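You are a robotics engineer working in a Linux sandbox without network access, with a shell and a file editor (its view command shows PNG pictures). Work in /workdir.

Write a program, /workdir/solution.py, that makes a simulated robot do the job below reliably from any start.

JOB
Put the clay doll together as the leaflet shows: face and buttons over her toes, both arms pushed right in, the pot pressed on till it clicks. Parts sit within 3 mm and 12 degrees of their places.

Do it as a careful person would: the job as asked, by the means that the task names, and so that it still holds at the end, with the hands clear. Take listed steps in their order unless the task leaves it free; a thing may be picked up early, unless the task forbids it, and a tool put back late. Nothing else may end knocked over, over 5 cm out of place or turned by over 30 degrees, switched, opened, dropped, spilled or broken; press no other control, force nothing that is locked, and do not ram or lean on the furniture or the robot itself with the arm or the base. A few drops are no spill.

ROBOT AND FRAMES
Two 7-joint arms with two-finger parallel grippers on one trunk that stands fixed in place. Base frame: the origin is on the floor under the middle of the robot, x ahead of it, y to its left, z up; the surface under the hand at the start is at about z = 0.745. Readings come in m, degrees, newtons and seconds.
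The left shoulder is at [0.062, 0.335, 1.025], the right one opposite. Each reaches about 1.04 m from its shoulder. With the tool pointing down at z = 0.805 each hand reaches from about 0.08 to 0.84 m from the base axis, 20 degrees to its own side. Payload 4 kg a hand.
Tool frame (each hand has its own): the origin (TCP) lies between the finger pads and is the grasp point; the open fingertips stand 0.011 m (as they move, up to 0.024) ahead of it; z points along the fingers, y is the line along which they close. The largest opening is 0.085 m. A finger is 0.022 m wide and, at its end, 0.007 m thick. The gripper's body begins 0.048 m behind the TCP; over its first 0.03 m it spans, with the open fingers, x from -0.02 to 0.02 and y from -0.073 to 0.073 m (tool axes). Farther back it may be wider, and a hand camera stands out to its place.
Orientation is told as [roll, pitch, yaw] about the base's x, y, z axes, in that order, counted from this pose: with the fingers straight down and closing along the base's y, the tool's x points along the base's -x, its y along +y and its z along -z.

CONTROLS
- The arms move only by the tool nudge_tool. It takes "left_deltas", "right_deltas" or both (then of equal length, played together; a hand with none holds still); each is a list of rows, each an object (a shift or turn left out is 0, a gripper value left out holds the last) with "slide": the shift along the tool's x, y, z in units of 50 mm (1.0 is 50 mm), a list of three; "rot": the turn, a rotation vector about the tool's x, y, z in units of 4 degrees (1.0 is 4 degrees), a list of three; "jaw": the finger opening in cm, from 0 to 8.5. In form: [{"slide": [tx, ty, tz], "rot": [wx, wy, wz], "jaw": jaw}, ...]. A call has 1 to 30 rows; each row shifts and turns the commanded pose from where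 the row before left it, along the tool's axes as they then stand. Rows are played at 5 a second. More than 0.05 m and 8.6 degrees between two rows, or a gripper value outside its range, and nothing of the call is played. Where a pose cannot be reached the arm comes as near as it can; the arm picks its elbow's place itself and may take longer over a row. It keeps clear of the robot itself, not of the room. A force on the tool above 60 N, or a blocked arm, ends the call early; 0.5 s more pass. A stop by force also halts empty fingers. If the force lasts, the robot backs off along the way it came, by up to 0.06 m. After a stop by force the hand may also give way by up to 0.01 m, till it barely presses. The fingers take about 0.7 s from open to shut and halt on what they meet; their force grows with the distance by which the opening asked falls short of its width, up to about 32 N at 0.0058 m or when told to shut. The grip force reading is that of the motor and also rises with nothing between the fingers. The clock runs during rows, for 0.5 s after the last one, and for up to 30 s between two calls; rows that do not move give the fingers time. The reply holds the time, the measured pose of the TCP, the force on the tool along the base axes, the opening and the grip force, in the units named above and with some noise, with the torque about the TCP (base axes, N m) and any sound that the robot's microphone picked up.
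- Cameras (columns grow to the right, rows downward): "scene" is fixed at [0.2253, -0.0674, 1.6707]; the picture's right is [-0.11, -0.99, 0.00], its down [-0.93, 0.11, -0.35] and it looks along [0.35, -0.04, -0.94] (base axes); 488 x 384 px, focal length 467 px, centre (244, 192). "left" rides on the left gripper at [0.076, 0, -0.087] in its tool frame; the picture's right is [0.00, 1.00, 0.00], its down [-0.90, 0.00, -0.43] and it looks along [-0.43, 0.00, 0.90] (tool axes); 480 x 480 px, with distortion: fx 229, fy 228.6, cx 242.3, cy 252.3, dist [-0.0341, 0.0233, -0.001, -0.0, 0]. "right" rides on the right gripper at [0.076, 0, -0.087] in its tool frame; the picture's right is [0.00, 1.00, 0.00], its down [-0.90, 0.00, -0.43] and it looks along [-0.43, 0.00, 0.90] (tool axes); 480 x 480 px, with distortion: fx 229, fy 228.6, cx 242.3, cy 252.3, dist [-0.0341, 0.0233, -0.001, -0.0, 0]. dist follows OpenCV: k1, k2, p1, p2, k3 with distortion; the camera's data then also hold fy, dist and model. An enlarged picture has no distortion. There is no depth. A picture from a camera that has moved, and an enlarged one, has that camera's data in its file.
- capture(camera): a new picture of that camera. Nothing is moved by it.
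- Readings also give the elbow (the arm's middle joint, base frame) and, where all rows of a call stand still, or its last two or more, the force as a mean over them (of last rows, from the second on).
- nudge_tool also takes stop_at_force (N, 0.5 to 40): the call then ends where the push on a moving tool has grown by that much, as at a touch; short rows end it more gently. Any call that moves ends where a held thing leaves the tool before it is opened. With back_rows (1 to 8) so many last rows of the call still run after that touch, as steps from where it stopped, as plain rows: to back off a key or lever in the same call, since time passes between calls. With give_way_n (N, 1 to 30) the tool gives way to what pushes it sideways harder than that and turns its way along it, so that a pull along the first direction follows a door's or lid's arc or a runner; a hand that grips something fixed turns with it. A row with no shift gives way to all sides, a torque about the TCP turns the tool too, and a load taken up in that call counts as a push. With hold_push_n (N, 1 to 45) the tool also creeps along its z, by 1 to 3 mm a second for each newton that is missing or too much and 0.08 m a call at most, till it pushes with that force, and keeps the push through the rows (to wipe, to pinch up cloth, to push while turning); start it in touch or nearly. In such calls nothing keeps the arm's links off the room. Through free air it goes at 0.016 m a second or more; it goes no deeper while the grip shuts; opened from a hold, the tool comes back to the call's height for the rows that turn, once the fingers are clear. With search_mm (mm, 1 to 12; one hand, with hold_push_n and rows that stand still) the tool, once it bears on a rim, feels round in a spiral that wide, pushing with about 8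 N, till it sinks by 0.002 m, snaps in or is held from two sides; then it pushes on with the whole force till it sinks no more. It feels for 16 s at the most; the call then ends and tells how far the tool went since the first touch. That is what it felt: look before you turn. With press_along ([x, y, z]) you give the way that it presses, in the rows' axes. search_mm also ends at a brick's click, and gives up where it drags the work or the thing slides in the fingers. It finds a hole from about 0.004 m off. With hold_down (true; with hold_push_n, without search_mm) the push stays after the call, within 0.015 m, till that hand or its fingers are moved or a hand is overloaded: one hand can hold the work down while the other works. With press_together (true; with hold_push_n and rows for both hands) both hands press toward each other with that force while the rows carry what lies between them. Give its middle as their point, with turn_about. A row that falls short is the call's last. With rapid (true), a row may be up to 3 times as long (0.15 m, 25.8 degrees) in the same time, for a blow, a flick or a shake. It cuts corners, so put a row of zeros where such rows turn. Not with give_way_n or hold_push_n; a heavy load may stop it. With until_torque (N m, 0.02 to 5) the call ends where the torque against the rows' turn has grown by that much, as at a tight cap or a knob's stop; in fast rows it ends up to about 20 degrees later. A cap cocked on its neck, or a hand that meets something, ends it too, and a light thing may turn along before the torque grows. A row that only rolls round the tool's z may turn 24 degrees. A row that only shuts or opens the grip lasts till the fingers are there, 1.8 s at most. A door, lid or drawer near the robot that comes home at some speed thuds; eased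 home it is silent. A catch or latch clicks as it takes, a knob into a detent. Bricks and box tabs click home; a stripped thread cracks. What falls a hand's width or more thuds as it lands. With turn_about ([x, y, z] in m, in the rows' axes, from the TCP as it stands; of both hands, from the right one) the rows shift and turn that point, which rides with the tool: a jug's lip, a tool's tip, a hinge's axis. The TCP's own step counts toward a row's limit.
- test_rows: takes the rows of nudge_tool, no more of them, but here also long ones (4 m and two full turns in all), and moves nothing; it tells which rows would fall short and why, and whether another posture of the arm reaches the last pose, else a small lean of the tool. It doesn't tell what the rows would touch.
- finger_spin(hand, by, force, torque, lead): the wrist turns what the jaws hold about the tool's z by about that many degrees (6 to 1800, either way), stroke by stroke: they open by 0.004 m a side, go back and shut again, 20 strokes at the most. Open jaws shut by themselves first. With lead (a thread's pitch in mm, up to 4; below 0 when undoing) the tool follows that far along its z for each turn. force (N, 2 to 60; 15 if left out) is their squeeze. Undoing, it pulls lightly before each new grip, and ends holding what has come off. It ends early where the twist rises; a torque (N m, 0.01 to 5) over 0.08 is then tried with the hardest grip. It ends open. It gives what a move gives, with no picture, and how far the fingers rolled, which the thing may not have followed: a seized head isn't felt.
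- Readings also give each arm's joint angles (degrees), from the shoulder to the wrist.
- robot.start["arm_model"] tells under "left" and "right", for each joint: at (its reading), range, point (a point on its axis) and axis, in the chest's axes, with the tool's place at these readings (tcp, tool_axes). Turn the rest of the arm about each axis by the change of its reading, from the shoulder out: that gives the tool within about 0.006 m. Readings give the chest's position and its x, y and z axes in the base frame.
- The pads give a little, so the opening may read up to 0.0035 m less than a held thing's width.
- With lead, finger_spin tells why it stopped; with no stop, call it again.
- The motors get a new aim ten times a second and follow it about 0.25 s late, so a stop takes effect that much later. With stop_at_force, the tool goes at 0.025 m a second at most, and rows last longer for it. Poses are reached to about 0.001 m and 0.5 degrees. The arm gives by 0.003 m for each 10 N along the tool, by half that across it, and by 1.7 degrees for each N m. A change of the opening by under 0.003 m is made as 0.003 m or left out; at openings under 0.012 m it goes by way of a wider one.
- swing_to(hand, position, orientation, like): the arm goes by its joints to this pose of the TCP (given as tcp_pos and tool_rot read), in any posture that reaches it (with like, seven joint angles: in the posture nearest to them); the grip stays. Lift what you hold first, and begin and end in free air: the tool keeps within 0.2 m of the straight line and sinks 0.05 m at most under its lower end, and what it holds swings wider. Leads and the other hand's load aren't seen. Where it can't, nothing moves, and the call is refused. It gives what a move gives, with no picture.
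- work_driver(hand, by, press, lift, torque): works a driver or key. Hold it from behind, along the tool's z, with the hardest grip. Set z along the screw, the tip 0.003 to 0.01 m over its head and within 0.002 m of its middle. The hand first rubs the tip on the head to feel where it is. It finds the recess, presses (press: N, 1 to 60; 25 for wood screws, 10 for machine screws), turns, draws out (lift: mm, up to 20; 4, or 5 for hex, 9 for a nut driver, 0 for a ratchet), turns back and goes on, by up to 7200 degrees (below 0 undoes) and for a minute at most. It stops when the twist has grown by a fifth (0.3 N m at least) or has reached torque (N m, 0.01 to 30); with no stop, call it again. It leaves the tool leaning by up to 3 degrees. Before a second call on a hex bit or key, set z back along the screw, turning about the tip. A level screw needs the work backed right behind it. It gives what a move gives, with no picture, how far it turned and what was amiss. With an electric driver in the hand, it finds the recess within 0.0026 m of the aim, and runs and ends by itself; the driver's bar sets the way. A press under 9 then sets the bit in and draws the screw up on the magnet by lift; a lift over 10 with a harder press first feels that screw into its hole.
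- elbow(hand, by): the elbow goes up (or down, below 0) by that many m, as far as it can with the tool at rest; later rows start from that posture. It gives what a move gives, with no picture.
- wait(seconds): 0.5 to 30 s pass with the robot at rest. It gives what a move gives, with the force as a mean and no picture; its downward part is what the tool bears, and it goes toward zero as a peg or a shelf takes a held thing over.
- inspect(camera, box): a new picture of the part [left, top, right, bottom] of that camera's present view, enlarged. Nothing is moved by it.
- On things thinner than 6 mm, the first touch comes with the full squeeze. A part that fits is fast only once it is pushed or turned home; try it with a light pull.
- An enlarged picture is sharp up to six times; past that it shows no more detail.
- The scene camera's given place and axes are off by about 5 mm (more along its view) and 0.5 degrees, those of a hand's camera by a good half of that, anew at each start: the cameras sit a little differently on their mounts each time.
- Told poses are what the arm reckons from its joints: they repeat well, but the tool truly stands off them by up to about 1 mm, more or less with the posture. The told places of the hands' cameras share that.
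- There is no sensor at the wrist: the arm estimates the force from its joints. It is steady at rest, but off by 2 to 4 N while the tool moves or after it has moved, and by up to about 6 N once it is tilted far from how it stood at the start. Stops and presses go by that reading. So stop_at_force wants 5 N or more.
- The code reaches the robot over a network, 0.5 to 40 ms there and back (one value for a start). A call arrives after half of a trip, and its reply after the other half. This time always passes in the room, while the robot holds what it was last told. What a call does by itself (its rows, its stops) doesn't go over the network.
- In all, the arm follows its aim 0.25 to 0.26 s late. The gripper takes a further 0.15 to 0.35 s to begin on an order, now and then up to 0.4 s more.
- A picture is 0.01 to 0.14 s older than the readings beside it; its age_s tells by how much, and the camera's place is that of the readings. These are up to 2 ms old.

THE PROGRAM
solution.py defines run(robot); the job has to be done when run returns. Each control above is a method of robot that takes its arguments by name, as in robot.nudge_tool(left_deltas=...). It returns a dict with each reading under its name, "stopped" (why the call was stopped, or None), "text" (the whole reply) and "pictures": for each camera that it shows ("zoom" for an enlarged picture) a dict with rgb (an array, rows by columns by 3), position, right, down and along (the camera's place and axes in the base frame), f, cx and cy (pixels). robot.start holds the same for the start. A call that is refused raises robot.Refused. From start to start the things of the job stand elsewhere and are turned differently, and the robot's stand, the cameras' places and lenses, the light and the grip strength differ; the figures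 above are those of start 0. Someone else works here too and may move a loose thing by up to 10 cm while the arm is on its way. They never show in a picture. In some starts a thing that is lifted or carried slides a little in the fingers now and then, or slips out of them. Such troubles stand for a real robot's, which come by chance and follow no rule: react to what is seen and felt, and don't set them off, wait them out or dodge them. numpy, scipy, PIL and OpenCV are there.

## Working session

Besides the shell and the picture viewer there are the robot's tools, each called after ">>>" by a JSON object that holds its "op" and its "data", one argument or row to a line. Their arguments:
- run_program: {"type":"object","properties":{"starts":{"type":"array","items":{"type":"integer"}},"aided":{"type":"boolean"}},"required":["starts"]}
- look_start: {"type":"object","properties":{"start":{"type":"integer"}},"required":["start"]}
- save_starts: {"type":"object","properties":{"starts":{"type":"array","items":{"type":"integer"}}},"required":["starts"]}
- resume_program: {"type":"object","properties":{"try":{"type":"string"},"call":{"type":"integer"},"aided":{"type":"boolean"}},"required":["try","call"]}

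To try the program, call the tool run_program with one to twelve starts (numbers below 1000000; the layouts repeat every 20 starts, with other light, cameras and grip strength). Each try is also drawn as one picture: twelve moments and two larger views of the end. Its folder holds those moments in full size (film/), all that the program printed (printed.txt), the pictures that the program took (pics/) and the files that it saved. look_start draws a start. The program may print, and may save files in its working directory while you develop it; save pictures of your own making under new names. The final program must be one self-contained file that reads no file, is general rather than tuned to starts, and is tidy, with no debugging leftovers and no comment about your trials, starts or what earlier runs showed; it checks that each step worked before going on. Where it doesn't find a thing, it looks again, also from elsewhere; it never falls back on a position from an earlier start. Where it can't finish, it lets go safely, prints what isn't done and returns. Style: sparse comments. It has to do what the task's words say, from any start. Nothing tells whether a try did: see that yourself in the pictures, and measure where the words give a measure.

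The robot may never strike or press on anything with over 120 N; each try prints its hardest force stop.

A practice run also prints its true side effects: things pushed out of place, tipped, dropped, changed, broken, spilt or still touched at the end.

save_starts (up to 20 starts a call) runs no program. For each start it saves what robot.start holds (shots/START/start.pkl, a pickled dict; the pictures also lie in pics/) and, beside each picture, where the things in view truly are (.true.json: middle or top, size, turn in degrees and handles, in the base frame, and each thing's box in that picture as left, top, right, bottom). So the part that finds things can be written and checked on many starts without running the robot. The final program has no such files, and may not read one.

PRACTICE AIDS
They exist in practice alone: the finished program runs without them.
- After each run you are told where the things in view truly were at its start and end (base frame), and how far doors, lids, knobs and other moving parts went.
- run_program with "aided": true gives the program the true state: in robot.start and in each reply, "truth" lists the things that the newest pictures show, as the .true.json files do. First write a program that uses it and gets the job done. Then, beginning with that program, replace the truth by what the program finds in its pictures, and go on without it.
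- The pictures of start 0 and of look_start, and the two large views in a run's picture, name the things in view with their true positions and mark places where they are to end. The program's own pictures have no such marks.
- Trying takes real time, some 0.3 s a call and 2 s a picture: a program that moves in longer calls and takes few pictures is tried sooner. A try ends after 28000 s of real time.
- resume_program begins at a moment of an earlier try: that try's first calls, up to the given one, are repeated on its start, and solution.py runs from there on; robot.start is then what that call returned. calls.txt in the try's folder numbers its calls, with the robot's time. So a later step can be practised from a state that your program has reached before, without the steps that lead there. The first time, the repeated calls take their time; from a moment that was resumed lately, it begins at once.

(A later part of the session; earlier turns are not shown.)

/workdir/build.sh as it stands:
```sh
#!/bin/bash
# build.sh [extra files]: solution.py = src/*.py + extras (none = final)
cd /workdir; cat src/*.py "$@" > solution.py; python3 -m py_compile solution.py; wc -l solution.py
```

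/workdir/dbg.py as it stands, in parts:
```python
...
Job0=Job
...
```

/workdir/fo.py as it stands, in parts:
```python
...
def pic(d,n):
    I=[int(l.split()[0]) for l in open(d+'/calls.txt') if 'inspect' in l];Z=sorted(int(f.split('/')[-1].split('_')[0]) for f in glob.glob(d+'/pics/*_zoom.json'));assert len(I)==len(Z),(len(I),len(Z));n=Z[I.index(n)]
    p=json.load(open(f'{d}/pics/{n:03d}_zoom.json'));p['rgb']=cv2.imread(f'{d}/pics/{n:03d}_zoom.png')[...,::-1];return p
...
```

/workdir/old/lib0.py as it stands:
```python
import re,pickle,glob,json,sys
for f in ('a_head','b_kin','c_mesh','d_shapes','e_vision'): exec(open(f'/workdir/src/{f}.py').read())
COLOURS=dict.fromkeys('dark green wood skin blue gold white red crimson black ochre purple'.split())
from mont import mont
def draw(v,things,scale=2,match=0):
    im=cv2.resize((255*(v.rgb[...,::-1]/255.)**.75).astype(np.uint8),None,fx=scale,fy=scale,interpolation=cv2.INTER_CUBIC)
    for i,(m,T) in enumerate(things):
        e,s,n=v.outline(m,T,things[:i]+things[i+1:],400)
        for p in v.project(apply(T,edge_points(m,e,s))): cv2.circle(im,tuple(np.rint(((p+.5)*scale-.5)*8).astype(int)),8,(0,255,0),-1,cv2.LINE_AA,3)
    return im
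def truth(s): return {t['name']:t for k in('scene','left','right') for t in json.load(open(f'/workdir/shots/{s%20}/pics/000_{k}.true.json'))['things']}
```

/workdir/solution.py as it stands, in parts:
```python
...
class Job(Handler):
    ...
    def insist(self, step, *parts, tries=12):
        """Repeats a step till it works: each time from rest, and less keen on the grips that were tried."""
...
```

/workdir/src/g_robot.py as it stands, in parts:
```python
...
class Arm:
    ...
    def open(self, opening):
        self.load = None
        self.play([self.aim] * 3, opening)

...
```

>>> {"op": "run_program", "data": {
  "starts": [104,105,106,107,108,110,111,113]
}}

```text
start 104: the program ran to its end; ended at 1309 s after 830 calls; force stops 0; side effects: none; picture: runs/041_start104/film.png
truly, at the start (base frame, m): doll skirt middle [0.578, 0.09, 0.788], turned -90.0 degrees; doll belt middle [0.473, 0.17, 0.767], turned -90.0 degrees; doll bodice middle [0.578, 0.17, 0.779], turned -90.0 degrees; doll necklace middle [0.473, 0.09, 0.766], turned -90.0 degrees; doll head middle [0.635, -0.11, 0.772], turned 95.0 degrees; head pad middle [0.473, -0.24, 0.766], turned -90.0 degrees; raised arm middle [0.578, -0.214, 0.83], turned -90.0 degrees; lowered arm middle [0.57, -0.253, 0.789], turned -90.0 degrees; doll pot middle [0.514, -0.132, 0.767], turned -101.0 degrees; doll plinth middle [0.528, -0.035, 0.835], turned -90.0 degrees; doll board middle [0.528, -0.035, 0.778], turned -90.0 degrees; doll leaflet middle [0.801, 0.032, 0.878], turned -95.0 degrees; orange t-shirt middle [0.671, 0.405, 0.777], its own corners (two of the hem, then the upper outer ends) [[0.592, 0.4, 0.746], [0.664, 0.408, 0.746], [0.72, 0.306, 0.746], [0.616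, 0.482, 0.746]], the middle of its top edge [0.755, 0.382, 0.75], 20% lying open
truly, at the end (base frame, m): doll skirt middle [0.529, -0.035, 0.794], turned -92.0 degrees; doll belt middle [0.53, -0.035, 0.823], turned -92.0 degrees; doll bodice middle [0.529, -0.035, 0.843], turned -94.0 degrees; doll necklace middle [0.529, -0.035, 0.862], turned -94.0 degrees; doll head middle [0.534, -0.035, 0.883], turned -94.0 degrees; raised arm middle [0.532, -0.011, 0.876], turned -94.0 degrees; lowered arm middle [0.52, -0.057, 0.835], turned -91.0 degrees; doll pot middle [0.53, -0.035, 0.92], turned -107.0 degrees; orange t-shirt middle [0.671, 0.405, 0.777], its own corners (two of the hem, then the upper outer ends) [[0.592, 0.4, 0.746], [0.664, 0.408, 0.746], [0.72, 0.306, 0.746], [0.616, 0.482, 0.746]], the middle of its top edge [0.755, 0.382, 0.75], 20% lying open; doll plinth middle [0.53, -0.035, 0.835], turned -91.0 degrees; doll board middle [0.528, -0.035, 0.778], turned -90.0 degrees
The doll is together.

start 105: the program ran to its end; ended at 1216 s after 835 calls; force stops 0; side effects: none; picture: runs/041_start105/film.png
truly, at the start (base frame, m): doll skirt middle [0.678, 0.04, 0.788], turned -90.0 degrees; doll belt middle [0.573, 0.12, 0.767], turned -90.0 degrees; doll bodice middle [0.678, 0.12, 0.779], turned -90.0 degrees; doll necklace middle [0.573, 0.04, 0.766], turned -90.0 degrees; doll head middle [0.713, -0.119, 0.772], turned -14.0 degrees; head pad middle [0.573, -0.29, 0.766], turned -90.0 degrees; raised arm middle [0.678, -0.264, 0.83], turned -90.0 degrees; lowered arm middle [0.67, -0.303, 0.789], turned -90.0 degrees; doll pot middle [0.565, -0.183, 0.767], turned 25.0 degrees; doll plinth middle [0.628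, -0.085, 0.835], turned -90.0 degrees; doll board middle [0.628, -0.085, 0.778], turned -90.0 degrees
truly, at the end (base frame, m): doll skirt middle [0.627, -0.085, 0.794], turned -91.0 degrees; doll belt middle [0.627, -0.085, 0.823], turned -91.0 degrees; doll bodice middle [0.626, -0.085, 0.843], turned -91.0 degrees; doll necklace middle [0.626, -0.085, 0.862], turned -91.0 degrees; doll head middle [0.631, -0.085, 0.883], turned -91.0 degrees; head pad middle [0.627, -0.085, 0.903], turned -91.0 degrees; raised arm middle [0.628, -0.062, 0.876], turned -93.0 degrees; lowered arm middle [0.618, -0.107, 0.835], turned -92.0 degrees; doll pot middle [0.627, -0.086, 0.92], turned -15.0 degrees; doll plinth middle [0.627, -0.086, 0.835], turned -91.0 degrees; orange t-shirt middle [0.771, 0.355, 0.777], its own corners (two of the hem, then the upper outer ends) [[0.692, 0.35, 0.746], [0.764, 0.358, 0.746], [0.82, 0.256, 0.746], [0.716, 0.432, 0.746]], the middle of its top edge [0.855, 0.332, 0.75], 20% lying open; doll board middle [0.628, -0.085, 0.778], turned -90.0 degrees
Trying again: the pot won't line up.
The doll is together.

start 106: the program ran to its end; ended at 1143 s after 767 calls; force stops 0; side effects: none; picture: runs/041_start106/film.png
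truly, at the start (base frame, m): doll skirt middle [0.578, 0.04, 0.788], turned -90.0 degrees; doll belt middle [0.473, 0.12, 0.767], turned -90.0 degrees; doll bodice middle [0.578, 0.12, 0.779], turned -90.0 degrees; doll necklace middle [0.473, 0.04, 0.766], turned -90.0 degrees; doll head middle [0.639, -0.145, 0.772], turned 9.0 degrees; head pad middle [0.473, -0.29, 0.766], turned -90.0 degrees; raised arm middle [0.578, -0.264, 0.83], turned -90.0 degrees; lowered arm middle [0.57, -0.303, 0.789], turned -90.0 degrees; doll pot middle [0.479, -0.181, 0.767], turned 6.0 degrees; doll plinth middle [0.528, -0.085, 0.835], turned -90.0 degrees; doll board middle [0.528, -0.085, 0.778], turned -90.0 degrees; doll leaflet middle [0.802, -0.137, 0.878], turned -96.0 degrees
truly, at the end (base frame, m): doll skirt middle [0.529, -0.086, 0.794], turned -90.0 degrees; doll belt middle [0.529, -0.086, 0.823], turned -90.0 degrees; doll bodice middle [0.529, -0.086, 0.843], turned -90.0 degrees; doll necklace middle [0.529, -0.086, 0.862], turned -90.0 degrees; doll head middle [0.534, -0.086, 0.883], turned -90.0 degrees; raised arm middle [0.53, -0.064, 0.877], turned -93.0 degrees; lowered arm middle [0.522, -0.109, 0.834], turned -87.0 degrees; doll pot middle [0.529, -0.087, 0.92], turned 10.0 degrees; orange t-shirt middle [0.671, 0.354, 0.777], its own corners (two of the hem, then the upper outer ends) [[0.592, 0.35, 0.746], [0.664, 0.358, 0.746], [0.72, 0.256, 0.746], [0.616, 0.431, 0.746]], the middle of its top edge [0.755, 0.332, 0.75], 20% lying open; doll plinth middle [0.529, -0.087, 0.835], turned -89.0 degrees; doll board middle [0.528, -0.085, 0.778], turned -90.0 degrees
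The doll is together.

start 107: the program ran to its end; ended at 1340 s after 857 calls; force stops 0; side effects: none; picture: runs/041_start107/film.png
truly, at the start (base frame, m): doll skirt middle [0.528, 0.04, 0.788], turned -90.0 degrees; doll belt middle [0.423, 0.12, 0.767], turned -90.0 degrees; doll bodice middle [0.528, 0.12, 0.779], turned -90.0 degrees; doll necklace middle [0.423, 0.04, 0.766], turned -90.0 degrees; doll head middle [0.619, -0.228, 0.762], turned -156.0 degrees; head pad middle [0.423, -0.29, 0.766], turned -90.0 degrees; raised arm middle [0.528, -0.264, 0.83], turned -90.0 degrees; lowered arm middle [0.52, -0.303, 0.789], turned -90.0 degrees; doll pot middle [0.638, -0.13, 0.759], turned -94.0 degrees; doll plinth middle [0.478, -0.085, 0.835], turned -90.0 degrees; doll board middle [0.478, -0.085, 0.778], turned -90.0 degrees; doll leaflet middle [0.746, -0.087, 0.878], turned -90.0 degrees
truly, at the end (base frame, m): doll skirt middle [0.48, -0.087, 0.794], turned 91.0 degrees; doll belt middle [0.48, -0.087, 0.823], turned -89.0 degrees; doll bodice middle [0.48, -0.087, 0.843], turned -89.0 degrees; doll necklace middle [0.48, -0.087, 0.862], turned -89.0 degrees; doll head middle [0.485, -0.087, 0.883], turned -89.0 degrees; head pad middle [0.48, -0.087, 0.903], turned -90.0 degrees; raised arm middle [0.48, -0.064, 0.877], turned -92.0 degrees; lowered arm middle [0.473, -0.11, 0.835], turned -86.0 degrees; doll pot middle [0.48, -0.087, 0.92], turned 143.0 degrees; orange t-shirt middle [0.621, 0.355, 0.777], its own corners (two of the hem, then the upper outer ends) [[0.542, 0.35, 0.746], [0.614, 0.358, 0.746], [0.67, 0.256, 0.746], [0.566, 0.432, 0.746]], the middle of its top edge [0.705, 0.332, 0.75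], 20% lying open; doll plinth middle [0.48, -0.087, 0.835], turned -88.0 degrees; doll board middle [0.478, -0.085, 0.778], turned -90.0 degrees; doll leaflet middle [0.747, -0.087, 0.878], turned -90.0 degrees
Trying again: the skirt slipped out of the fingers.
The doll is together.

start 108: the program ran to its end; ended at 1108 s after 754 calls; force stops 0; side effects: none; picture: runs/041_start108/film.png
truly, at the start (base frame, m): doll skirt middle [0.528, 0.09, 0.788], turned -90.0 degrees; doll belt middle [0.423, 0.17, 0.767], turned -90.0 degrees; doll bodice middle [0.528, 0.17, 0.779], turned -90.0 degrees; doll necklace middle [0.423, 0.09, 0.766], turned -90.0 degrees; doll head middle [0.277, 0.059, 0.761], turned 50.0 degrees; head pad middle [0.423, -0.24, 0.766], turned -90.0 degrees; raised arm middle [0.528, -0.214, 0.83], turned -90.0 degrees; lowered arm middle [0.52, -0.253, 0.789], turned -90.0 degrees; doll pot middle [0.579, -0.105, 0.767], turned -142.0 degrees; doll plinth middle [0.478, -0.035, 0.835], turned -90.0 degrees; doll board middle [0.478, -0.035, 0.778], turned -90.0 degrees; doll leaflet middle [0.724, -0.041, 0.878], turned -88.0 degrees; orange t-shirt middle [0.621, 0.405, 0.777], its own corners (two of the hem, then the upper outer ends) [[0.542, 0.4, 0.746], [0.614, 0.408, 0.746], [0.67, 0.306, 0.746], [0.566, 0.482, 0.746]], the middle of its top edge [0.705, 0.382, 0.75], 20% lying open
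truly, at the end (base frame, m): doll skirt middle [0.477, -0.036, 0.794], turned -91.0 degrees; doll belt middle [0.478, -0.036, 0.823], turned -90.0 degrees; doll bodice middle [0.477, -0.036, 0.843], turned -91.0 degrees; doll necklace middle [0.477, -0.036, 0.862], turned -91.0 degrees; doll head middle [0.482, -0.036, 0.883], turned -91.0 degrees; head pad middle [0.477, -0.036, 0.903], turned -90.0 degrees; raised arm middle [0.479, -0.013, 0.876], turned -92.0 degrees; lowered arm middle [0.469, -0.058, 0.835], turned -90.0 degrees; doll pot middle [0.477, -0.036, 0.92], turned -148.0 degrees; orange t-shirt middle [0.621, 0.405, 0.777], its own corners (two of the hem, then the upper outer ends) [[0.542, 0.4, 0.746], [0.614, 0.408, 0.746], [0.67, 0.306, 0.746], [0.566, 0.482, 0.746]], the middle of its top edge [0.705, 0.382, 0.75], 20% lying open; doll plinth middle [0.477, -0.036, 0.835], turned -91.0 degrees; doll board middle [0.478, -0.035, 0.778], turned -90.0 degrees; doll leaflet middle [0.724, -0.041, 0.878], turned -88.0 degrees
The doll is together.

start 110: the program ran to its end; ended at 1153 s after 769 calls; force stops 0; side effects: none; picture: runs/041_start110/film.png
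truly, at the start (base frame, m): doll skirt middle [0.678, 0.09, 0.788], turned -90.0 degrees; doll belt middle [0.573, 0.17, 0.767], turned -90.0 degrees; doll bodice middle [0.678, 0.17, 0.779], turned -90.0 degrees; doll necklace middle [0.573, 0.09, 0.766], turned -90.0 degrees; doll head middle [0.723, -0.033, 0.772], turned 175.0 degrees; head pad middle [0.573, -0.24, 0.766], turned -90.0 degrees; raised arm middle [0.678, -0.214, 0.83], turned -90.0 degrees; lowered arm middle [0.67, -0.253, 0.789], turned -90.0 degrees; doll pot middle [0.767, -0.185, 0.76], turned 93.0 degrees; doll plinth middle [0.628, -0.035, 0.835], turned -90.0 degrees; doll board middle [0.628, -0.035, 0.778], turned -90.0 degrees; orange t-shirt middle [0.771, 0.405, 0.777], its own corners (two of the hem, then the upper outer ends) [[0.692, 0.4, 0.746], [0.764, 0.408, 0.746], [0.82, 0.306, 0.746], [0.716, 0.482, 0.746]], the middle of its top edge [0.855, 0.382, 0.75], 20% lying open
truly, at the end (base frame, m): doll skirt middle [0.629, -0.035, 0.794], turned -89.0 degrees; doll belt middle [0.629, -0.035, 0.823], turned -89.0 degrees; doll bodice middle [0.628, -0.035, 0.843], turned -87.0 degrees; doll necklace middle [0.628, -0.035, 0.862], turned -87.0 degrees; doll head middle [0.633, -0.035, 0.883], turned -87.0 degrees; head pad middle [0.628, -0.035, 0.903], turned -88.0 degrees; raised arm middle [0.629, -0.012, 0.876], turned -90.0 degrees; lowered arm middle [0.622, -0.058, 0.835], turned -84.0 degrees; doll pot middle [0.628, -0.035, 0.92], turned 76.0 degrees; doll plinth middle [0.628, -0.035, 0.835], turned -89.0 degrees; doll board middle [0.628, -0.035, 0.778], turned -90.0 degrees; orange t-shirt middle [0.771, 0.405, 0.777], its own corners (two of the hem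, then the upper outer ends) [[0.692, 0.4, 0.746], [0.764, 0.408, 0.746], [0.82, 0.306, 0.746], [0.716, 0.482, 0.746]], the middle of its top edge [0.855, 0.382, 0.75], 20% lying open
The doll is together.

start 111: the program ran to its end; ended at 1210 s after 798 calls; force stops 0; side effects: none; picture: runs/041_start111/film.png
truly, at the start (base frame, m): doll skirt middle [0.628, 0.09, 0.788], turned -90.0 degrees; doll belt middle [0.523, 0.17, 0.767], turned -90.0 degrees; doll bodice middle [0.628, 0.17, 0.779], turned -90.0 degrees; doll necklace middle [0.523, 0.09, 0.766], turned -90.0 degrees; doll head middle [0.561, -0.165, 0.772], turned 143.0 degrees; head pad middle [0.523, -0.24, 0.766], turned -90.0 degrees; raised arm middle [0.628, -0.214, 0.83], turned -90.0 degrees; lowered arm middle [0.62, -0.253, 0.789], turned -90.0 degrees; doll pot middle [0.664, -0.094, 0.767], turned 144.0 degrees; doll plinth middle [0.578, -0.035, 0.835], turned -90.0 degrees; doll board middle [0.578, -0.035, 0.778], turned -90.0 degrees
truly, at the end (base frame, m): doll skirt middle [0.579, -0.035, 0.794], turned -90.0 degrees; doll belt middle [0.579, -0.035, 0.823], turned -90.0 degrees; doll bodice middle [0.578, -0.035, 0.843], turned -90.0 degrees; doll necklace middle [0.578, -0.035, 0.862], turned -89.0 degrees; doll head middle [0.583, -0.035, 0.883], turned -89.0 degrees; raised arm middle [0.579, -0.012, 0.877], turned -93.0 degrees; lowered arm middle [0.572, -0.057, 0.834], turned -87.0 degrees; doll pot middle [0.579, -0.035, 0.92], turned 99.0 degrees; orange t-shirt middle [0.721, 0.405, 0.777], its own corners (two of the hem, then the upper outer ends) [[0.642, 0.4, 0.746], [0.714, 0.408, 0.746], [0.77, 0.306, 0.746], [0.666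, 0.482, 0.746]], the middle of its top edge [0.805, 0.382, 0.75], 20% lying open; doll plinth middle [0.579, -0.035, 0.835], turned -89.0 degrees; doll board middle [0.578, -0.035, 0.778], turned -90.0 degrees
Trying again: the pot isn't where it was.
The doll is together.

start 113: the program ran to its end; ended at 1118 s after 761 calls; force stops 0; side effects: none; picture: runs/041_start113/film.png
truly, at the start (base frame, m): doll skirt middle [0.528, 0.09, 0.788], turned -90.0 degrees; doll belt middle [0.423, 0.17, 0.767], turned -90.0 degrees; doll bodice middle [0.528, 0.17, 0.779], turned -90.0 degrees; doll necklace middle [0.423, 0.09, 0.766], turned -90.0 degrees; doll head middle [0.571, -0.068, 0.772], turned 153.0 degrees; head pad middle [0.423, -0.24, 0.766], turned -90.0 degrees; raised arm middle [0.528, -0.214, 0.83], turned -90.0 degrees; lowered arm middle [0.52, -0.253, 0.789], turned -90.0 degrees; doll pot middle [0.455, -0.164, 0.767], turned -146.0 degrees; doll plinth middle [0.478, -0.035, 0.835], turned -90.0 degrees; orange t-shirt middle [0.621, 0.405, 0.777], its own corners (two of the hem, then the upper outer ends) [[0.542, 0.4, 0.746], [0.614, 0.408, 0.746], [0.67, 0.306, 0.746], [0.566, 0.482, 0.746]], the middle of its top edge [0.705, 0.382, 0.75], 20% lying open; doll board middle [0.478, -0.035, 0.778], turned -90.0 degrees; doll leaflet middle [0.73, -0.087, 0.878], turned -88.0 degrees
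truly, at the end (base frame, m): doll skirt middle [0.479, -0.036, 0.794], turned -91.0 degrees; doll belt middle [0.479, -0.036, 0.823], turned -91.0 degrees; doll bodice middle [0.478, -0.036, 0.843], turned -94.0 degrees; doll necklace middle [0.478, -0.036, 0.862], turned -94.0 degrees; doll head middle [0.483, -0.036, 0.883], turned -94.0 degrees; head pad middle [0.478, -0.036, 0.903], turned -94.0 degrees; raised arm middle [0.48, -0.013, 0.877], turned -92.0 degrees; lowered arm middle [0.468, -0.057, 0.835], turned -96.0 degrees; doll pot middle [0.478, -0.036, 0.92], turned 160.0 degrees; orange t-shirt middle [0.621, 0.405, 0.777], its own corners (two of the hem, then the upper outer ends) [[0.542, 0.4, 0.746], [0.614, 0.408, 0.746], [0.67, 0.306, 0.746], [0.566, 0.482, 0.746]], the middle of its top edge [0.705, 0.382, 0.75], 20% lying open; doll plinth middle [0.478, -0.036, 0.835], turned -90.0 degrees; doll board middle [0.478, -0.035, 0.778], turned -90.0 degrees; doll leaflet middle [0.73, -0.087, 0.878], turned -88.0 degrees
The doll is together.
```

```bash
cd /workdir; ls runs/041_start104/film; python3 - <<'E'
import cv2,glob,numpy as np
ims=[]
for d in sorted(glob.glob('runs/041_start*')):
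    f=sorted(glob.glob(d+'/pics/*_zoom.png'),key=lambda f:int(f.split('/')[-1].split('_')[0]))[-2]
    im=cv2.resize(cv2.imread(f),(380,380));cv2.putText(im,d[-3:],(5,22),0,.7,(0,255,0),2);ims.append(im)
cv2.imwrite('/tmp/a.png',np.vstack([np.hstack(ims[:4]),np.hstack(ims[4:])]))
E
```

```text
00_0s.png
01_35s.png
02_101s.png
03_146s.png
04_211s.png
05_310s.png
06_437s.png
07_678s.png
08_802s.png
09_937s.png
10_1154s.png
11_1309s.png
```

View /tmp/a.png

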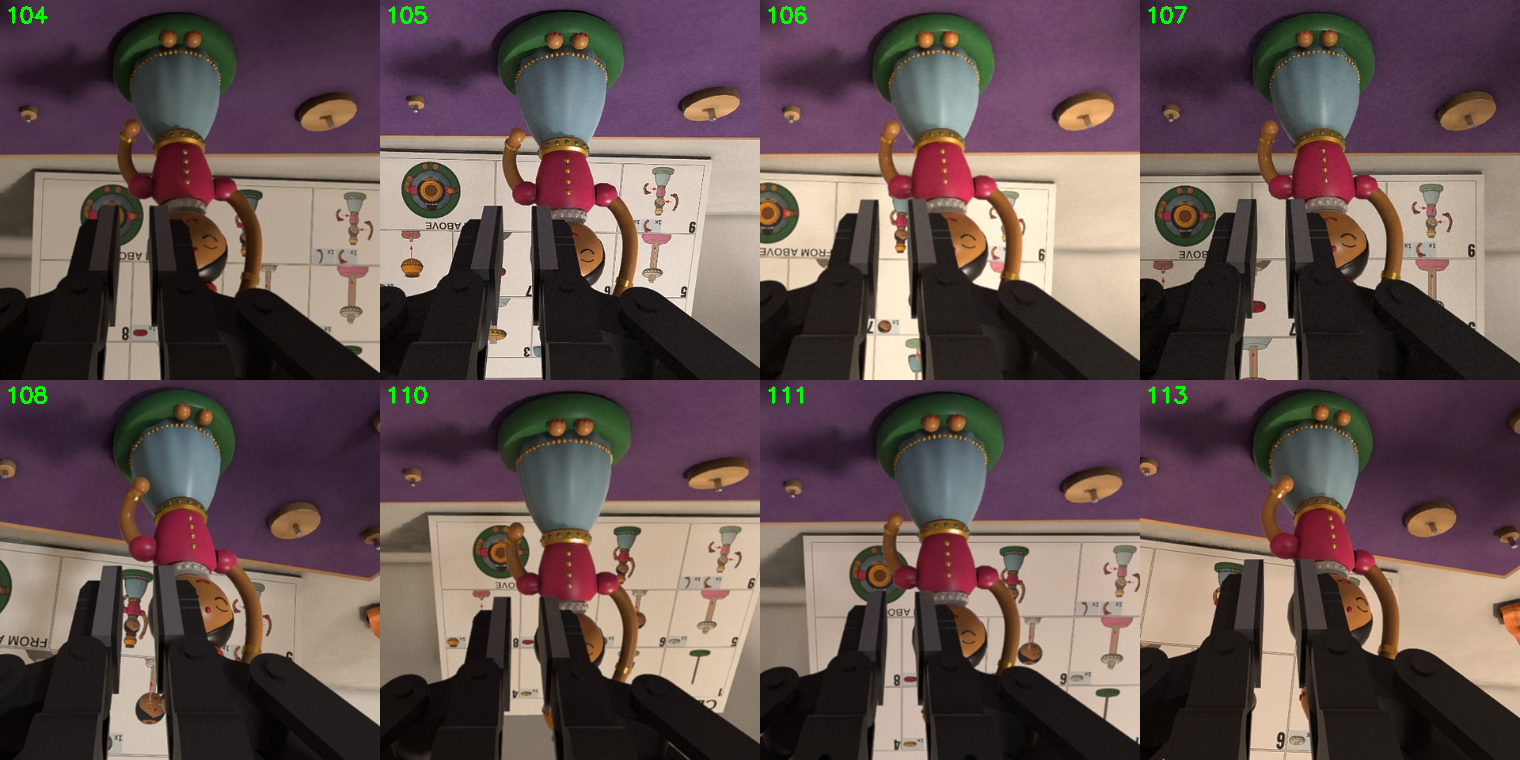

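>>> {"op": "run_program", "data": {
  "starts": [114,115,117,118,119,122,123,136]
}}

```text
start 114: the program ran to its end; ended at 1143 s after 787 calls; force stops 0; side effects: none; picture: runs/042_start114/film.png
truly, at the start (base frame, m): doll skirt middle [0.678, 0.19, 0.788], turned -90.0 degrees; doll belt middle [0.573, 0.27, 0.767], turned -90.0 degrees; doll bodice middle [0.678, 0.27, 0.779], turned -90.0 degrees; doll necklace middle [0.573, 0.19, 0.766], turned -90.0 degrees; doll head middle [0.63, -0.039, 0.772], turned 161.0 degrees; head pad middle [0.573, -0.14, 0.766], turned -90.0 degrees; raised arm middle [0.678, -0.114, 0.83], turned -90.0 degrees; lowered arm middle [0.67, -0.153, 0.789], turned -90.0 degrees; doll pot middle [0.747, 0.022, 0.767], turned 97.0 degrees; doll plinth middle [0.628, 0.065, 0.835], turned -90.0 degrees; doll board middle [0.628, 0.065, 0.778], turned -90.0 degrees
truly, at the end (base frame, m): doll skirt middle [0.628, 0.068, 0.794], turned -88.0 degrees; doll belt middle [0.629, 0.068, 0.823], turned -88.0 degrees; doll bodice middle [0.628, 0.068, 0.843], turned -88.0 degrees; doll necklace middle [0.628, 0.067, 0.862], turned -87.0 degrees; doll head middle [0.633, 0.068, 0.883], turned -87.0 degrees; head pad middle [0.628, 0.067, 0.903], turned -87.0 degrees; raised arm middle [0.629, 0.09, 0.877], turned -91.0 degrees; lowered arm middle [0.621, 0.045, 0.835], turned -89.0 degrees; doll pot middle [0.629, 0.067, 0.92], turned 134.0 degrees; doll plinth middle [0.629, 0.067, 0.835], turned -87.0 degrees; doll board middle [0.628, 0.065, 0.778], turned -90.0 degrees; orange t-shirt middle [0.771, 0.505, 0.777], its own corners (two of the hem, then the upper outer ends) [[0.692,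 0.5, 0.746], [0.764, 0.508, 0.746], [0.82, 0.406, 0.746], [0.716, 0.582, 0.746]], the middle of its top edge [0.855, 0.482, 0.75], 20% lying open
The doll is together.

start 115: the program ran to its end; ended at 1084 s after 753 calls; force stops 0; side effects: none; picture: runs/042_start115/film.png
truly, at the start (base frame, m): doll skirt middle [0.578, 0.14, 0.788], turned -90.0 degrees; doll belt middle [0.473, 0.22, 0.767], turned -90.0 degrees; doll bodice middle [0.578, 0.22, 0.779], turned -90.0 degrees; doll necklace middle [0.473, 0.14, 0.766], turned -90.0 degrees; doll head middle [0.435, -0.1, 0.772], turned -55.0 degrees; head pad middle [0.473, -0.19, 0.766], turned -90.0 degrees; raised arm middle [0.578, -0.164, 0.83], turned -90.0 degrees; lowered arm middle [0.57, -0.203, 0.789], turned -90.0 degrees; doll pot middle [0.536, -0.107, 0.767], turned -34.0 degrees; doll plinth middle [0.528, 0.015, 0.835], turned -90.0 degrees; doll board middle [0.528, 0.015, 0.778], turned -90.0 degrees; doll leaflet middle [0.803, 0.069, 0.878], turned -94.0 degrees; orange t-shirt middle [0.671, 0.455, 0.777], its own corners (two of the hem, then the upper outer ends) [[0.592, 0.45, 0.746], [0.664, 0.458, 0.746], [0.72, 0.356, 0.746], [0.616, 0.532, 0.746]], the middle of its top edge [0.755, 0.432, 0.75], 20% lying open
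truly, at the end (base frame, m): doll skirt middle [0.53, 0.016, 0.794], turned -89.0 degrees; doll belt middle [0.53, 0.016, 0.823], turned -87.0 degrees; doll bodice middle [0.53, 0.016, 0.843], turned -90.0 degrees; doll necklace middle [0.53, 0.016, 0.862], turned -90.0 degrees; doll head middle [0.535, 0.016, 0.883], turned -90.0 degrees; raised arm middle [0.532, 0.039, 0.876], turned -93.0 degrees; lowered arm middle [0.522, -0.006, 0.834], turned -90.0 degrees; doll pot middle [0.531, 0.016, 0.92], turned 46.0 degrees; orange t-shirt middle [0.671, 0.455, 0.777], its own corners (two of the hem, then the upper outer ends) [[0.592, 0.45, 0.746], [0.664, 0.458, 0.746], [0.72, 0.356, 0.746], [0.616, 0.532, 0.746]], the middle of its top edge [0.755, 0.432, 0.75], 20% lying open; doll plinth middle [0.531, 0.016, 0.835], turned -89.0 degrees; doll board middle [0.528, 0.015, 0.778], turned -90.0 degrees
The doll is together.

start 117: the program ran to its end; ended at 1164 s after 774 calls; force stops 0; side effects: none; picture: runs/042_start117/film.png
truly, at the start (base frame, m): doll skirt middle [0.678, 0.09, 0.788], turned -90.0 degrees; doll belt middle [0.573, 0.17, 0.767], turned -90.0 degrees; doll bodice middle [0.678, 0.17, 0.779], turned -90.0 degrees; doll necklace middle [0.573, 0.09, 0.766], turned -90.0 degrees; doll head middle [0.378, 0.167, 0.761], turned 3.0 degrees; head pad middle [0.573, -0.24, 0.766], turned -90.0 degrees; raised arm middle [0.678, -0.214, 0.83], turned -90.0 degrees; lowered arm middle [0.67, -0.253, 0.789], turned -90.0 degrees; doll pot middle [0.726, -0.094, 0.767], turned -173.0 degrees; doll plinth middle [0.628, -0.035, 0.835], turned -90.0 degrees; doll board middle [0.628, -0.035, 0.778], turned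 -90.0 degrees
truly, at the end (base frame, m): doll skirt middle [0.628, -0.033, 0.794], turned -88.0 degrees; doll belt middle [0.628, -0.033, 0.823], turned -88.0 degrees; doll bodice middle [0.628, -0.033, 0.843], turned -88.0 degrees; doll necklace middle [0.628, -0.033, 0.862], turned -88.0 degrees; doll head middle [0.633, -0.033, 0.883], turned -88.0 degrees; raised arm middle [0.628, -0.01, 0.876], turned -91.0 degrees; lowered arm middle [0.621, -0.056, 0.835], turned -85.0 degrees; doll pot middle [0.628, -0.033, 0.92], turned -147.0 degrees; doll plinth middle [0.628, -0.033, 0.835], turned -88.0 degrees; doll board middle [0.628, -0.035, 0.778], turned -90.0 degrees; orange t-shirt middle [0.771, 0.404, 0.777], its own corners (two of the hem, then the upper outer ends) [[0.692, 0.4, 0.746], [0.764, 0.408, 0.746], [0.82, 0.306, 0.746], [0.716, 0.481, 0.746]], the middle of its top edge [0.855, 0.382, 0.75], 20% lying open
The doll is together.

start 118: the program ran to its end; ended at 1180 s after 797 calls; force stops 0; side effects: none; picture: runs/042_start118/film.png
truly, at the start (base frame, m): doll skirt middle [0.528, 0.04, 0.788], turned -90.0 degrees; doll belt middle [0.423, 0.12, 0.767], turned -90.0 degrees; doll bodice middle [0.528, 0.12, 0.779], turned -90.0 degrees; doll necklace middle [0.423, 0.04, 0.766], turned -90.0 degrees; doll head middle [0.627, -0.165, 0.761], turned -91.0 degrees; head pad middle [0.423, -0.29, 0.766], turned -90.0 degrees; raised arm middle [0.528, -0.264, 0.83], turned -90.0 degrees; lowered arm middle [0.52, -0.303, 0.789], turned -90.0 degrees; doll pot middle [0.504, -0.182, 0.767], turned 115.0 degrees; doll plinth middle [0.478, -0.085, 0.835], turned -90.0 degrees; doll board middle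 [0.478, -0.085, 0.778], turned -90.0 degrees; doll leaflet middle [0.754, -0.03, 0.878], turned -93.0 degrees; orange t-shirt middle [0.621, 0.355, 0.777], its own corners (two of the hem, then the upper outer ends) [[0.542, 0.35, 0.746], [0.614, 0.358, 0.746], [0.67, 0.256, 0.746], [0.566, 0.432, 0.746]], the middle of its top edge [0.705, 0.332, 0.75], 20% lying open
truly, at the end (base frame, m): doll skirt middle [0.478, -0.084, 0.794], turned -91.0 degrees; doll belt middle [0.478, -0.084, 0.823], turned -95.0 degrees; doll bodice middle [0.478, -0.084, 0.843], turned -95.0 degrees; doll necklace middle [0.478, -0.084, 0.862], turned -95.0 degrees; doll head middle [0.483, -0.085, 0.883], turned -95.0 degrees; head pad middle [0.478, -0.084, 0.903], turned -94.0 degrees; raised arm middle [0.48, -0.062, 0.877], turned -94.0 degrees; lowered arm middle [0.469, -0.106, 0.834], turned -91.0 degrees; doll pot middle [0.478, -0.084, 0.92], turned 65.0 degrees; orange t-shirt middle [0.621, 0.355, 0.777], its own corners (two of the hem, then the upper outer ends) [[0.542, 0.35, 0.746], [0.614, 0.358, 0.746], [0.67, 0.256, 0.746], [0.566, 0.432, 0.746]], the middle of its top edge [0.705, 0.332, 0.75], 20% lying open; doll plinth middle [0.478, -0.084, 0.835], turned -91.0 degrees; doll board middle [0.478, -0.085, 0.778], turned -90.0 degrees
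The doll is together.

start 119: the program ran to its end; ended at 1276 s after 845 calls; force stops 0; side effects: none; picture: runs/042_start119/film.png
truly, at the start (base frame, m): doll skirt middle [0.528, 0.09, 0.788], turned -90.0 degrees; doll belt middle [0.423, 0.17, 0.767], turned -90.0 degrees; doll bodice middle [0.528, 0.17, 0.779], turned -90.0 degrees; doll necklace middle [0.423, 0.09, 0.766], turned -90.0 degrees; doll head middle [0.28, -0.148, 0.76], turned -6.0 degrees; head pad middle [0.423, -0.24, 0.766], turned -90.0 degrees; raised arm middle [0.528, -0.214, 0.83], turned -90.0 degrees; lowered arm middle [0.52, -0.253, 0.789], turned -90.0 degrees; doll pot middle [0.586, -0.133, 0.767], turned 77.0 degrees; doll plinth middle [0.478, -0.035, 0.835], turned -90.0 degrees; doll board middle [0.478, -0.035, 0.778], turned -90.0 degrees; doll leaflet middle [0.743, 0.031, 0.878], turned -92.0 degrees; orange t-shirt middle [0.621, 0.405, 0.777], its own corners (two of the hem, then the upper outer ends) [[0.542, 0.4, 0.746], [0.614, 0.408, 0.746], [0.67, 0.306, 0.746], [0.566, 0.482, 0.746]], the middle of its top edge [0.705, 0.382, 0.75], 20% lying open
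truly, at the end (base frame, m): doll skirt middle [0.479, -0.037, 0.794], turned -88.0 degrees; doll belt middle [0.479, -0.037, 0.823], turned -88.0 degrees; doll bodice middle [0.478, -0.037, 0.843], turned -88.0 degrees; doll necklace middle [0.479, -0.037, 0.862], turned -88.0 degrees; doll head middle [0.483, -0.037, 0.883], turned -88.0 degrees; head pad middle [0.479, -0.037, 0.903], turned -88.0 degrees; raised arm middle [0.479, -0.014, 0.876], turned -92.0 degrees; lowered arm middle [0.472, -0.06, 0.835], turned -85.0 degrees; doll pot middle [0.479, -0.037, 0.92], turned 94.0 degrees; orange t-shirt middle [0.621, 0.405, 0.777], its own corners (two of the hem, then the upper outer ends) [[0.542, 0.4, 0.746], [0.614, 0.408, 0.746], [0.67, 0.306, 0.746], [0.566, 0.482, 0.746]], the middle of its top edge [0.705, 0.382, 0.75], 20% lying open; doll plinth middle [0.479, -0.037, 0.835], turned -88.0 degrees; doll board middle [0.478, -0.035, 0.778], turned -90.0 degrees; doll leaflet middle [0.743, 0.031, 0.878], turned -92.0 degrees
Trying again: the pot isn't where it was.
Trying again: not right home: lowered arm.
The doll is together.

start 122: the program ran to its end; ended at 1125 s after 767 calls; force stops 0; side effects: none; picture: runs/042_start122/film.png
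truly, at the start (base frame, m): doll skirt middle [0.678, 0.14, 0.788], turned -90.0 degrees; doll belt middle [0.573, 0.22, 0.767], turned -90.0 degrees; doll bodice middle [0.678, 0.22, 0.779], turned -90.0 degrees; doll necklace middle [0.573, 0.14, 0.766], turned -90.0 degrees; doll head middle [0.623, -0.103, 0.772], turned -19.0 degrees; head pad middle [0.573, -0.19, 0.766], turned -90.0 degrees; raised arm middle [0.678, -0.164, 0.83], turned -90.0 degrees; lowered arm middle [0.67, -0.203, 0.789], turned -90.0 degrees; doll pot middle [0.709, -0.031, 0.767], turned -13.0 degrees; doll plinth middle [0.628, 0.015, 0.835], turned -90.0 degrees; doll board middle [0.628, 0.015, 0.778], turned -90.0 degrees; orange t-shirt middle [0.771, 0.455, 0.777], its own corners (two of the hem, then the upper outer ends) [[0.692, 0.45, 0.746], [0.764, 0.458, 0.746], [0.82, 0.356, 0.746], [0.716, 0.532, 0.746]], the middle of its top edge [0.855, 0.432, 0.75], 20% lying open
truly, at the end (base frame, m): doll skirt middle [0.628, 0.016, 0.794], turned -90.0 degrees; doll belt middle [0.627, 0.016, 0.823], turned -90.0 degrees; doll bodice middle [0.627, 0.016, 0.843], turned -90.0 degrees; doll necklace middle [0.627, 0.016, 0.862], turned -90.0 degrees; doll head middle [0.632, 0.016, 0.883], turned -90.0 degrees; raised arm middle [0.629, 0.038, 0.877], turned -91.0 degrees; lowered arm middle [0.619, -0.007, 0.835], turned -87.0 degrees; doll pot middle [0.627, 0.015, 0.92], turned -11.0 degrees; doll plinth middle [0.627, 0.015, 0.835], turned -90.0 degrees; doll board middle [0.628, 0.015, 0.778], turned -90.0 degrees; orange t-shirt middle [0.771, 0.455, 0.777], its own corners (two of the hem, then the upper outer ends) [[0.692, 0.45, 0.746], [0.764, 0.458, 0.746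], [0.82, 0.356, 0.746], [0.716, 0.532, 0.746]], the middle of its top edge [0.855, 0.432, 0.75], 20% lying open
The doll is together.

start 123: the program ran to its end; ended at 2054 s after 1929 calls; force stops 0; side effects: none; picture: runs/042_start123/film.png
truly, at the start (base frame, m): doll skirt middle [0.628, 0.14, 0.788], turned -90.0 degrees; doll belt middle [0.523, 0.22, 0.767], turned -90.0 degrees; doll bodice middle [0.628, 0.22, 0.779], turned -90.0 degrees; doll necklace middle [0.523, 0.14, 0.766], turned -90.0 degrees; doll head middle [0.724, -0.1, 0.762], turned -81.0 degrees; head pad middle [0.523, -0.19, 0.766], turned -90.0 degrees; raised arm middle [0.628, -0.164, 0.83], turned -90.0 degrees; lowered arm middle [0.62, -0.203, 0.789], turned -90.0 degrees; doll pot middle [0.584, -0.099, 0.767], turned -134.0 degrees; doll plinth middle [0.578, 0.015, 0.835], turned -90.0 degrees; doll board middle [0.578, 0.015, 0.778], turned -90.0 degrees; orange t-shirt middle [0.721, 0.455, 0.777], its own corners (two of the hem, then the upper outer ends) [[0.642, 0.45, 0.746], [0.714, 0.458, 0.746], [0.77, 0.356, 0.746], [0.666, 0.532, 0.746]], the middle of its top edge [0.805, 0.432, 0.75], 20% lying open
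truly, at the end (base frame, m): doll skirt middle [0.656, 0.083, 0.78], turned 90.0 degrees; doll belt middle [0.523, 0.22, 0.767], turned -90.0 degrees; doll bodice middle [0.628, 0.22, 0.779], turned -90.0 degrees; doll necklace middle [0.523, 0.14, 0.766], turned -90.0 degrees; doll head middle [0.725, -0.099, 0.762], turned -75.0 degrees; head pad middle [0.523, -0.19, 0.766], turned -90.0 degrees; raised arm middle [0.628, -0.163, 0.83], turned -90.0 degrees; lowered arm middle [0.62, -0.204, 0.789], turned -89.0 degrees; doll pot middle [0.584, -0.099, 0.767], turned -134.0 degrees; doll plinth middle [0.579, 0.016, 0.835], turned -90.0 degrees; orange t-shirt middle [0.721, 0.455, 0.777], its own corners (two of the hem, then the upper outer ends) [[0.642, 0.45, 0.746], [0.714, 0.458, 0.746], [0.77, 0.356, 0.746], [0.666, 0.532, 0.746]], the middle of its top edge [0.805, 0.432, 0.75], 20% lying open; doll board middle [0.578, 0.015, 0.778], turned -90.0 degrees
Trying again: the skirt catches on the rod.
Trying again: the skirt catches on the rod.
Trying again: the skirt catches on the rod.
Trying again: the skirt catches on the rod.
Trying again: the skirt catches on the rod.
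Trying again: the skirt catches on the rod.
Trying again: the skirt catches on the rod.
Trying again: the skirt catches on the rod.
Trying again: the skirt catches on the rod.
Trying again: the skirt catches on the rod.
Trying again: the skirt catches on the rod.
Not done: skirt, belt, bodice, necklace, head, pad, pot, raised arm, lowered arm (the skirt catches on the rod).

start 136: the program ran to its end; ended at 1213 s after 812 calls; force stops 0; side effects: none; picture: runs/042_start136/film.png
truly, at the start (base frame, m): doll skirt middle [0.528, -0.01, 0.788], turned -90.0 degrees; doll belt middle [0.423, 0.07, 0.767], turned -90.0 degrees; doll bodice middle [0.528, 0.07, 0.779], turned -90.0 degrees; doll necklace middle [0.423, -0.01, 0.766], turned -90.0 degrees; doll head middle [0.444, -0.268, 0.773], turned -127.0 degrees; head pad middle [0.423, -0.34, 0.766], turned -90.0 degrees; raised arm middle [0.528, -0.314, 0.83], turned -90.0 degrees; lowered arm middle [0.52, -0.353, 0.789], turned -90.0 degrees; doll pot middle [0.592, -0.244, 0.767], turned -46.0 degrees; doll plinth middle [0.478, -0.135, 0.835], turned -90.0 degrees; doll board middle [0.478, -0.135, 0.778], turned -90.0 degrees; orange t-shirt middle [0.621, 0.305, 0.777], its own corners (two of the hem, then the upper outer ends) [[0.542, 0.3, 0.746], [0.614, 0.308, 0.746], [0.67, 0.206, 0.746], [0.566, 0.382, 0.746]], the middle of its top edge [0.705, 0.282, 0.75], 20% lying open; doll leaflet middle [0.749, -0.099, 0.878], turned -96.0 degrees
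truly, at the end (base frame, m): doll skirt middle [0.479, -0.133, 0.794], turned -90.0 degrees; doll belt middle [0.479, -0.133, 0.823], turned -90.0 degrees; doll bodice middle [0.479, -0.133, 0.843], turned -90.0 degrees; doll necklace middle [0.479, -0.133, 0.862], turned -90.0 degrees; doll head middle [0.483, -0.133, 0.883], turned -90.0 degrees; head pad middle [0.478, -0.133, 0.903], turned -90.0 degrees; raised arm middle [0.48, -0.111, 0.877], turned -92.0 degrees; lowered arm middle [0.471, -0.155, 0.834], turned -89.0 degrees; doll pot middle [0.478, -0.133, 0.92], turned -40.0 degrees; orange t-shirt middle [0.621, 0.305, 0.777], its own corners (two of the hem, then the upper outer ends) [[0.542, 0.3, 0.746], [0.614, 0.308, 0.746], [0.67, 0.206, 0.746], [0.566, 0.382, 0.746]], the middle of its top edge [0.705, 0.282, 0.75], 20% lying open; doll plinth middle [0.478, -0.133, 0.835], turned -90.0 degrees; doll board middle [0.478, -0.135, 0.778], turned -90.0 degrees
The doll is together.
```

```bash
cd /workdir; cp solution.py /workdir/solution_042.py; sed -n '95,150p' runs/042_start123/calls.txt | cut -c1-60 | tr '\n' ';' | sed -E 's/ +/ /g'; ls runs/042_start123/pics | grep png | sed -n '50,75p' | tr '\n' ' '
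```

```text
95 157.6 s inspect;96 159.1 s nudge_tool;97 165.2 s nudge_tool;98 165.3 s inspect;99 165.3 s inspect;100 168.1 s nudge_tool;101 168.1 s inspect;102 168.3 s inspect;103 168.3 s inspect;104 168.5 s inspect;105 168.5 s inspect;106 170.4 s nudge_tool;107 172.1 s nudge_tool;108 173.0 s nudge_tool;109 173.9 s nudge_tool;110 173.9 s inspect;111 174.0 s inspect;112 175.1 s nudge_tool;113 176.0 s nudge_tool;114 176.9 s nudge_tool;115 177.6 s nudge_tool;116 178.3 s nudge_tool;117 179.0 s nudge_tool;118 179.7 s nudge_tool;119 180.4 s nudge_tool;120 181.2 s nudge_tool;121 181.9 s nudge_tool;122 182.6 s nudge_tool;123 183.3 s nudge_tool;124 184.0 s nudge_tool;125 184.7 s nudge_tool;126 185.4 s nudge_tool;127 186.2 s nudge_tool;128 187.0 s nudge_tool;129 187.7 s nudge_tool;130 188.4 s nudge_tool;131 189.1 s nudge_tool;132 189.8 s nudge_tool;133 190.5 s nudge_tool;134 191.2 s nudge_tool;135 191.9 s nudge_tool;136 192.6 s nudge_tool;137 193.3 s nudge_tool;138 194.0 s nudge_tool;139 194.8 s nudge_tool;140 195.5 s nudge_tool;141 196.2 s nudge_tool;142 196.9 s nudge_tool;143 197.8 s nudge_tool;144 198.5 s nudge_tool;145 199.2 s nudge_tool;146 199.9 s nudge_tool;147 200.6 s nudge_tool;148 201.3 s nudge_tool;149 202.0 s nudge_tool;150 202.7 s nudge_tool;1008_zoom.png 1010_zoom.png 1021_zoom.png 1025_zoom.png 1028_zoom.png 102_zoom.png 1030_zoom.png 1042_zoom.png 1047_zoom.png 1048_zoom.png 104_zoom.png 1050_zoom.png 1051_zoom.png 1052_zoom.png 1053_zoom.png 1054_zoom.png 1059_zoom.png 1060_zoom.png 1063_zoom.png 1064_zoom.png 113_zoom.png 1176_zoom.png 1178_zoom.png 117_zoom.png 1183_zoom.png 1187_zoom.png 
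```

```bash
cd /workdir; cat > exp.py <<'E'

def _asm(j):
    j.insist(j.survey,tries=3);j.insist(j.put_on,j.parts[0],tries=1)
Job0.assemble=_asm;Job0.stand_clear=lambda j:None
E
./build.sh dbg.py exp.py
```

```text
2229 solution.py
```

>>> {"op": "run_program", "data": {
  "starts": [123],
  "aided": true
}}

```text
start 123: the program ran to its end; ended at 166 s after 100 calls; force stops 0; side effects: none; picture: runs/043_start123/film.png
truly, at the start (base frame, m): doll skirt middle [0.628, 0.14, 0.788], turned -90.0 degrees; doll belt middle [0.523, 0.22, 0.767], turned -90.0 degrees; doll bodice middle [0.628, 0.22, 0.779], turned -90.0 degrees; doll necklace middle [0.523, 0.14, 0.766], turned -90.0 degrees; doll head middle [0.724, -0.1, 0.762], turned -81.0 degrees; head pad middle [0.523, -0.19, 0.766], turned -90.0 degrees; raised arm middle [0.628, -0.164, 0.83], turned -90.0 degrees; lowered arm middle [0.62, -0.203, 0.789], turned -90.0 degrees; doll pot middle [0.584, -0.099, 0.767], turned -134.0 degrees; doll plinth middle [0.578, 0.015, 0.835], turned -90.0 degrees; doll board middle [0.578, 0.015, 0.778], turned -90.0 degrees; orange t-shirt middle [0.721, 0.455, 0.777], its own corners (two of the hem, then the upper outer ends) [[0.642, 0.45, 0.746], [0.714, 0.458, 0.746], [0.77, 0.356, 0.746], [0.666, 0.532, 0.746]], the middle of its top edge [0.805, 0.432, 0.75], 20% lying open
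truly, at the end (base frame, m): doll skirt middle [0.612, 0.118, 0.789], turned -82.0 degrees; doll belt middle [0.523, 0.22, 0.767], turned -90.0 degrees; doll bodice middle [0.628, 0.22, 0.779], turned -90.0 degrees; doll necklace middle [0.523, 0.14, 0.766], turned -90.0 degrees; doll head middle [0.724, -0.1, 0.762], turned -81.0 degrees; head pad middle [0.523, -0.19, 0.766], turned -90.0 degrees; raised arm middle [0.628, -0.164, 0.83], turned -90.0 degrees; lowered arm middle [0.62, -0.203, 0.789], turned -90.0 degrees; doll pot middle [0.584, -0.099, 0.767], turned -134.0 degrees; doll plinth middle [0.578, 0.015, 0.835], turned -90.0 degrees; doll board middle [0.578, 0.015, 0.778], turned -90.0 degrees; doll leaflet middle [0.847, 0.015, 0.878], turned -89.0 degrees; orange t-shirt middle [0.721, 0.455, 0.777], its own corners (two of the hem, then the upper outer ends) [[0.642, 0.45, 0.746], [0.714, 0.458, 0.746], [0.77, 0.356, 0.746], [0.666, 0.532, 0.746]], the middle of its top edge [0.805, 0.432, 0.75], 20% lying open
Not done: skirt, belt, bodice, necklace, head, pad, pot, raised arm, l 150s cpu 27s 355MB
```

```bash
cd /workdir; ./lg 043_start123 0 200 'travel|sight|^ ' | grep -E "trim|skirt|plinth|shut|TROUBLE"; cat > t.py <<'E'
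exec(open('fo.py').read())
d='runs/042_start123'
I=[int(l.split()[0]) for l in open(d+'/calls.txt') if 'inspect' in l];print([c for c in I if 80<c<620])
ims=[]
for c in [95,98,99,101,102,103,110,111]:
    im=cv2.resize(np.ascontiguousarray(pic(d,c)['rgb'][...,::-1]),(380,380));cv2.putText(im,str(c),(5,22),0,.7,(0,255,0),2);ims.append(im)
cv2.imwrite('/tmp/a.png',np.vstack([np.hstack(ims[:4]),np.hstack(ims[4:])]))
E
./py t.py
```

```text
[10 17s] trim left [2.32 -0.89 -3.39] [-0. 0. 0.] [0.69 0.71 0.84 0.84 0.82 0.8]
[16 24s] trim right [-0.87 -0.52 5.58] [0. -0. -0.] [0.81 0.83 0.77 0.74 0.97 0.89]
[57 73s] present 0.91 0.90 plinth [578.1 14.46 755.05] [0. -0. 0.18] d[0.1 -0.54 0.05] yaw 0.0 tilt 0
[57 73s] present 0.90 0.85 skirt [628.17 139.47 763.05] [0. -0. -0.13] d[0.17 -0.53 0.05] yaw 0.0 tilt 0
[57 73s] trim left [1.6 -1.07 -3.35] [-0.09 0.34 -0.01]
[57 73s] trim right [-0.6 -0.41 5.55] [0.06 -0.13 0.03]
[81 136s] GRASP skirt left az -90 tilt 48 axis [1. 0. 0.] centre in tool [-6.39 0. 3.44]
[85 145s] present 0.84 0.71 skirt [627.54 139.67 763.2] [0.17 -0.15 0.42] d[-0.53 -0.41 0.2] yaw 0.0 tilt 0
[87 147s] present 0.79 0.49 skirt [627.66 136.49 763.75] [0.23 -0.18 0.97] d[-0.42 -3.61 0.75] yaw 0.0 tilt 0
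[92 154s] shut 0.0559 [0.2 0.7 0.3]
[95 158s] present 0.82 0.80 skirt [627.34 137.89 788.51] [-0.5 0.19 -0.02] d[-0.58 -1.9 0.51] yaw 0.0 tilt 0
[98 165s] present 0.87 0.88 plinth [578.52 14. 754.35] [-0. -0. -0.08] d[0.52 -1. -0.65] yaw 0.0 tilt 0
[100 166s] TROUBLE in play : the skirt slipped out of the fingers
Not done: skirt, belt, bodice, necklace, head, pad, pot, raised arm, lowered arm (the skirt slipped out of the fingers).
[85, 87, 95, 98, 99, 101, 102, 103, 104, 105, 110, 111, 216, 218, 226, 229, 230, 233, 234, 235, 236, 237, 242, 243, 348, 350, 358, 361, 364, 366, 376, 379, 383, 385, 395, 401, 402, 404, 405, 406, 407, 408, 413, 414, 417, 418, 514, 516, 521, 525, 526, 528, 529, 530, 531, 532, 537, 538, 541, 542]
```

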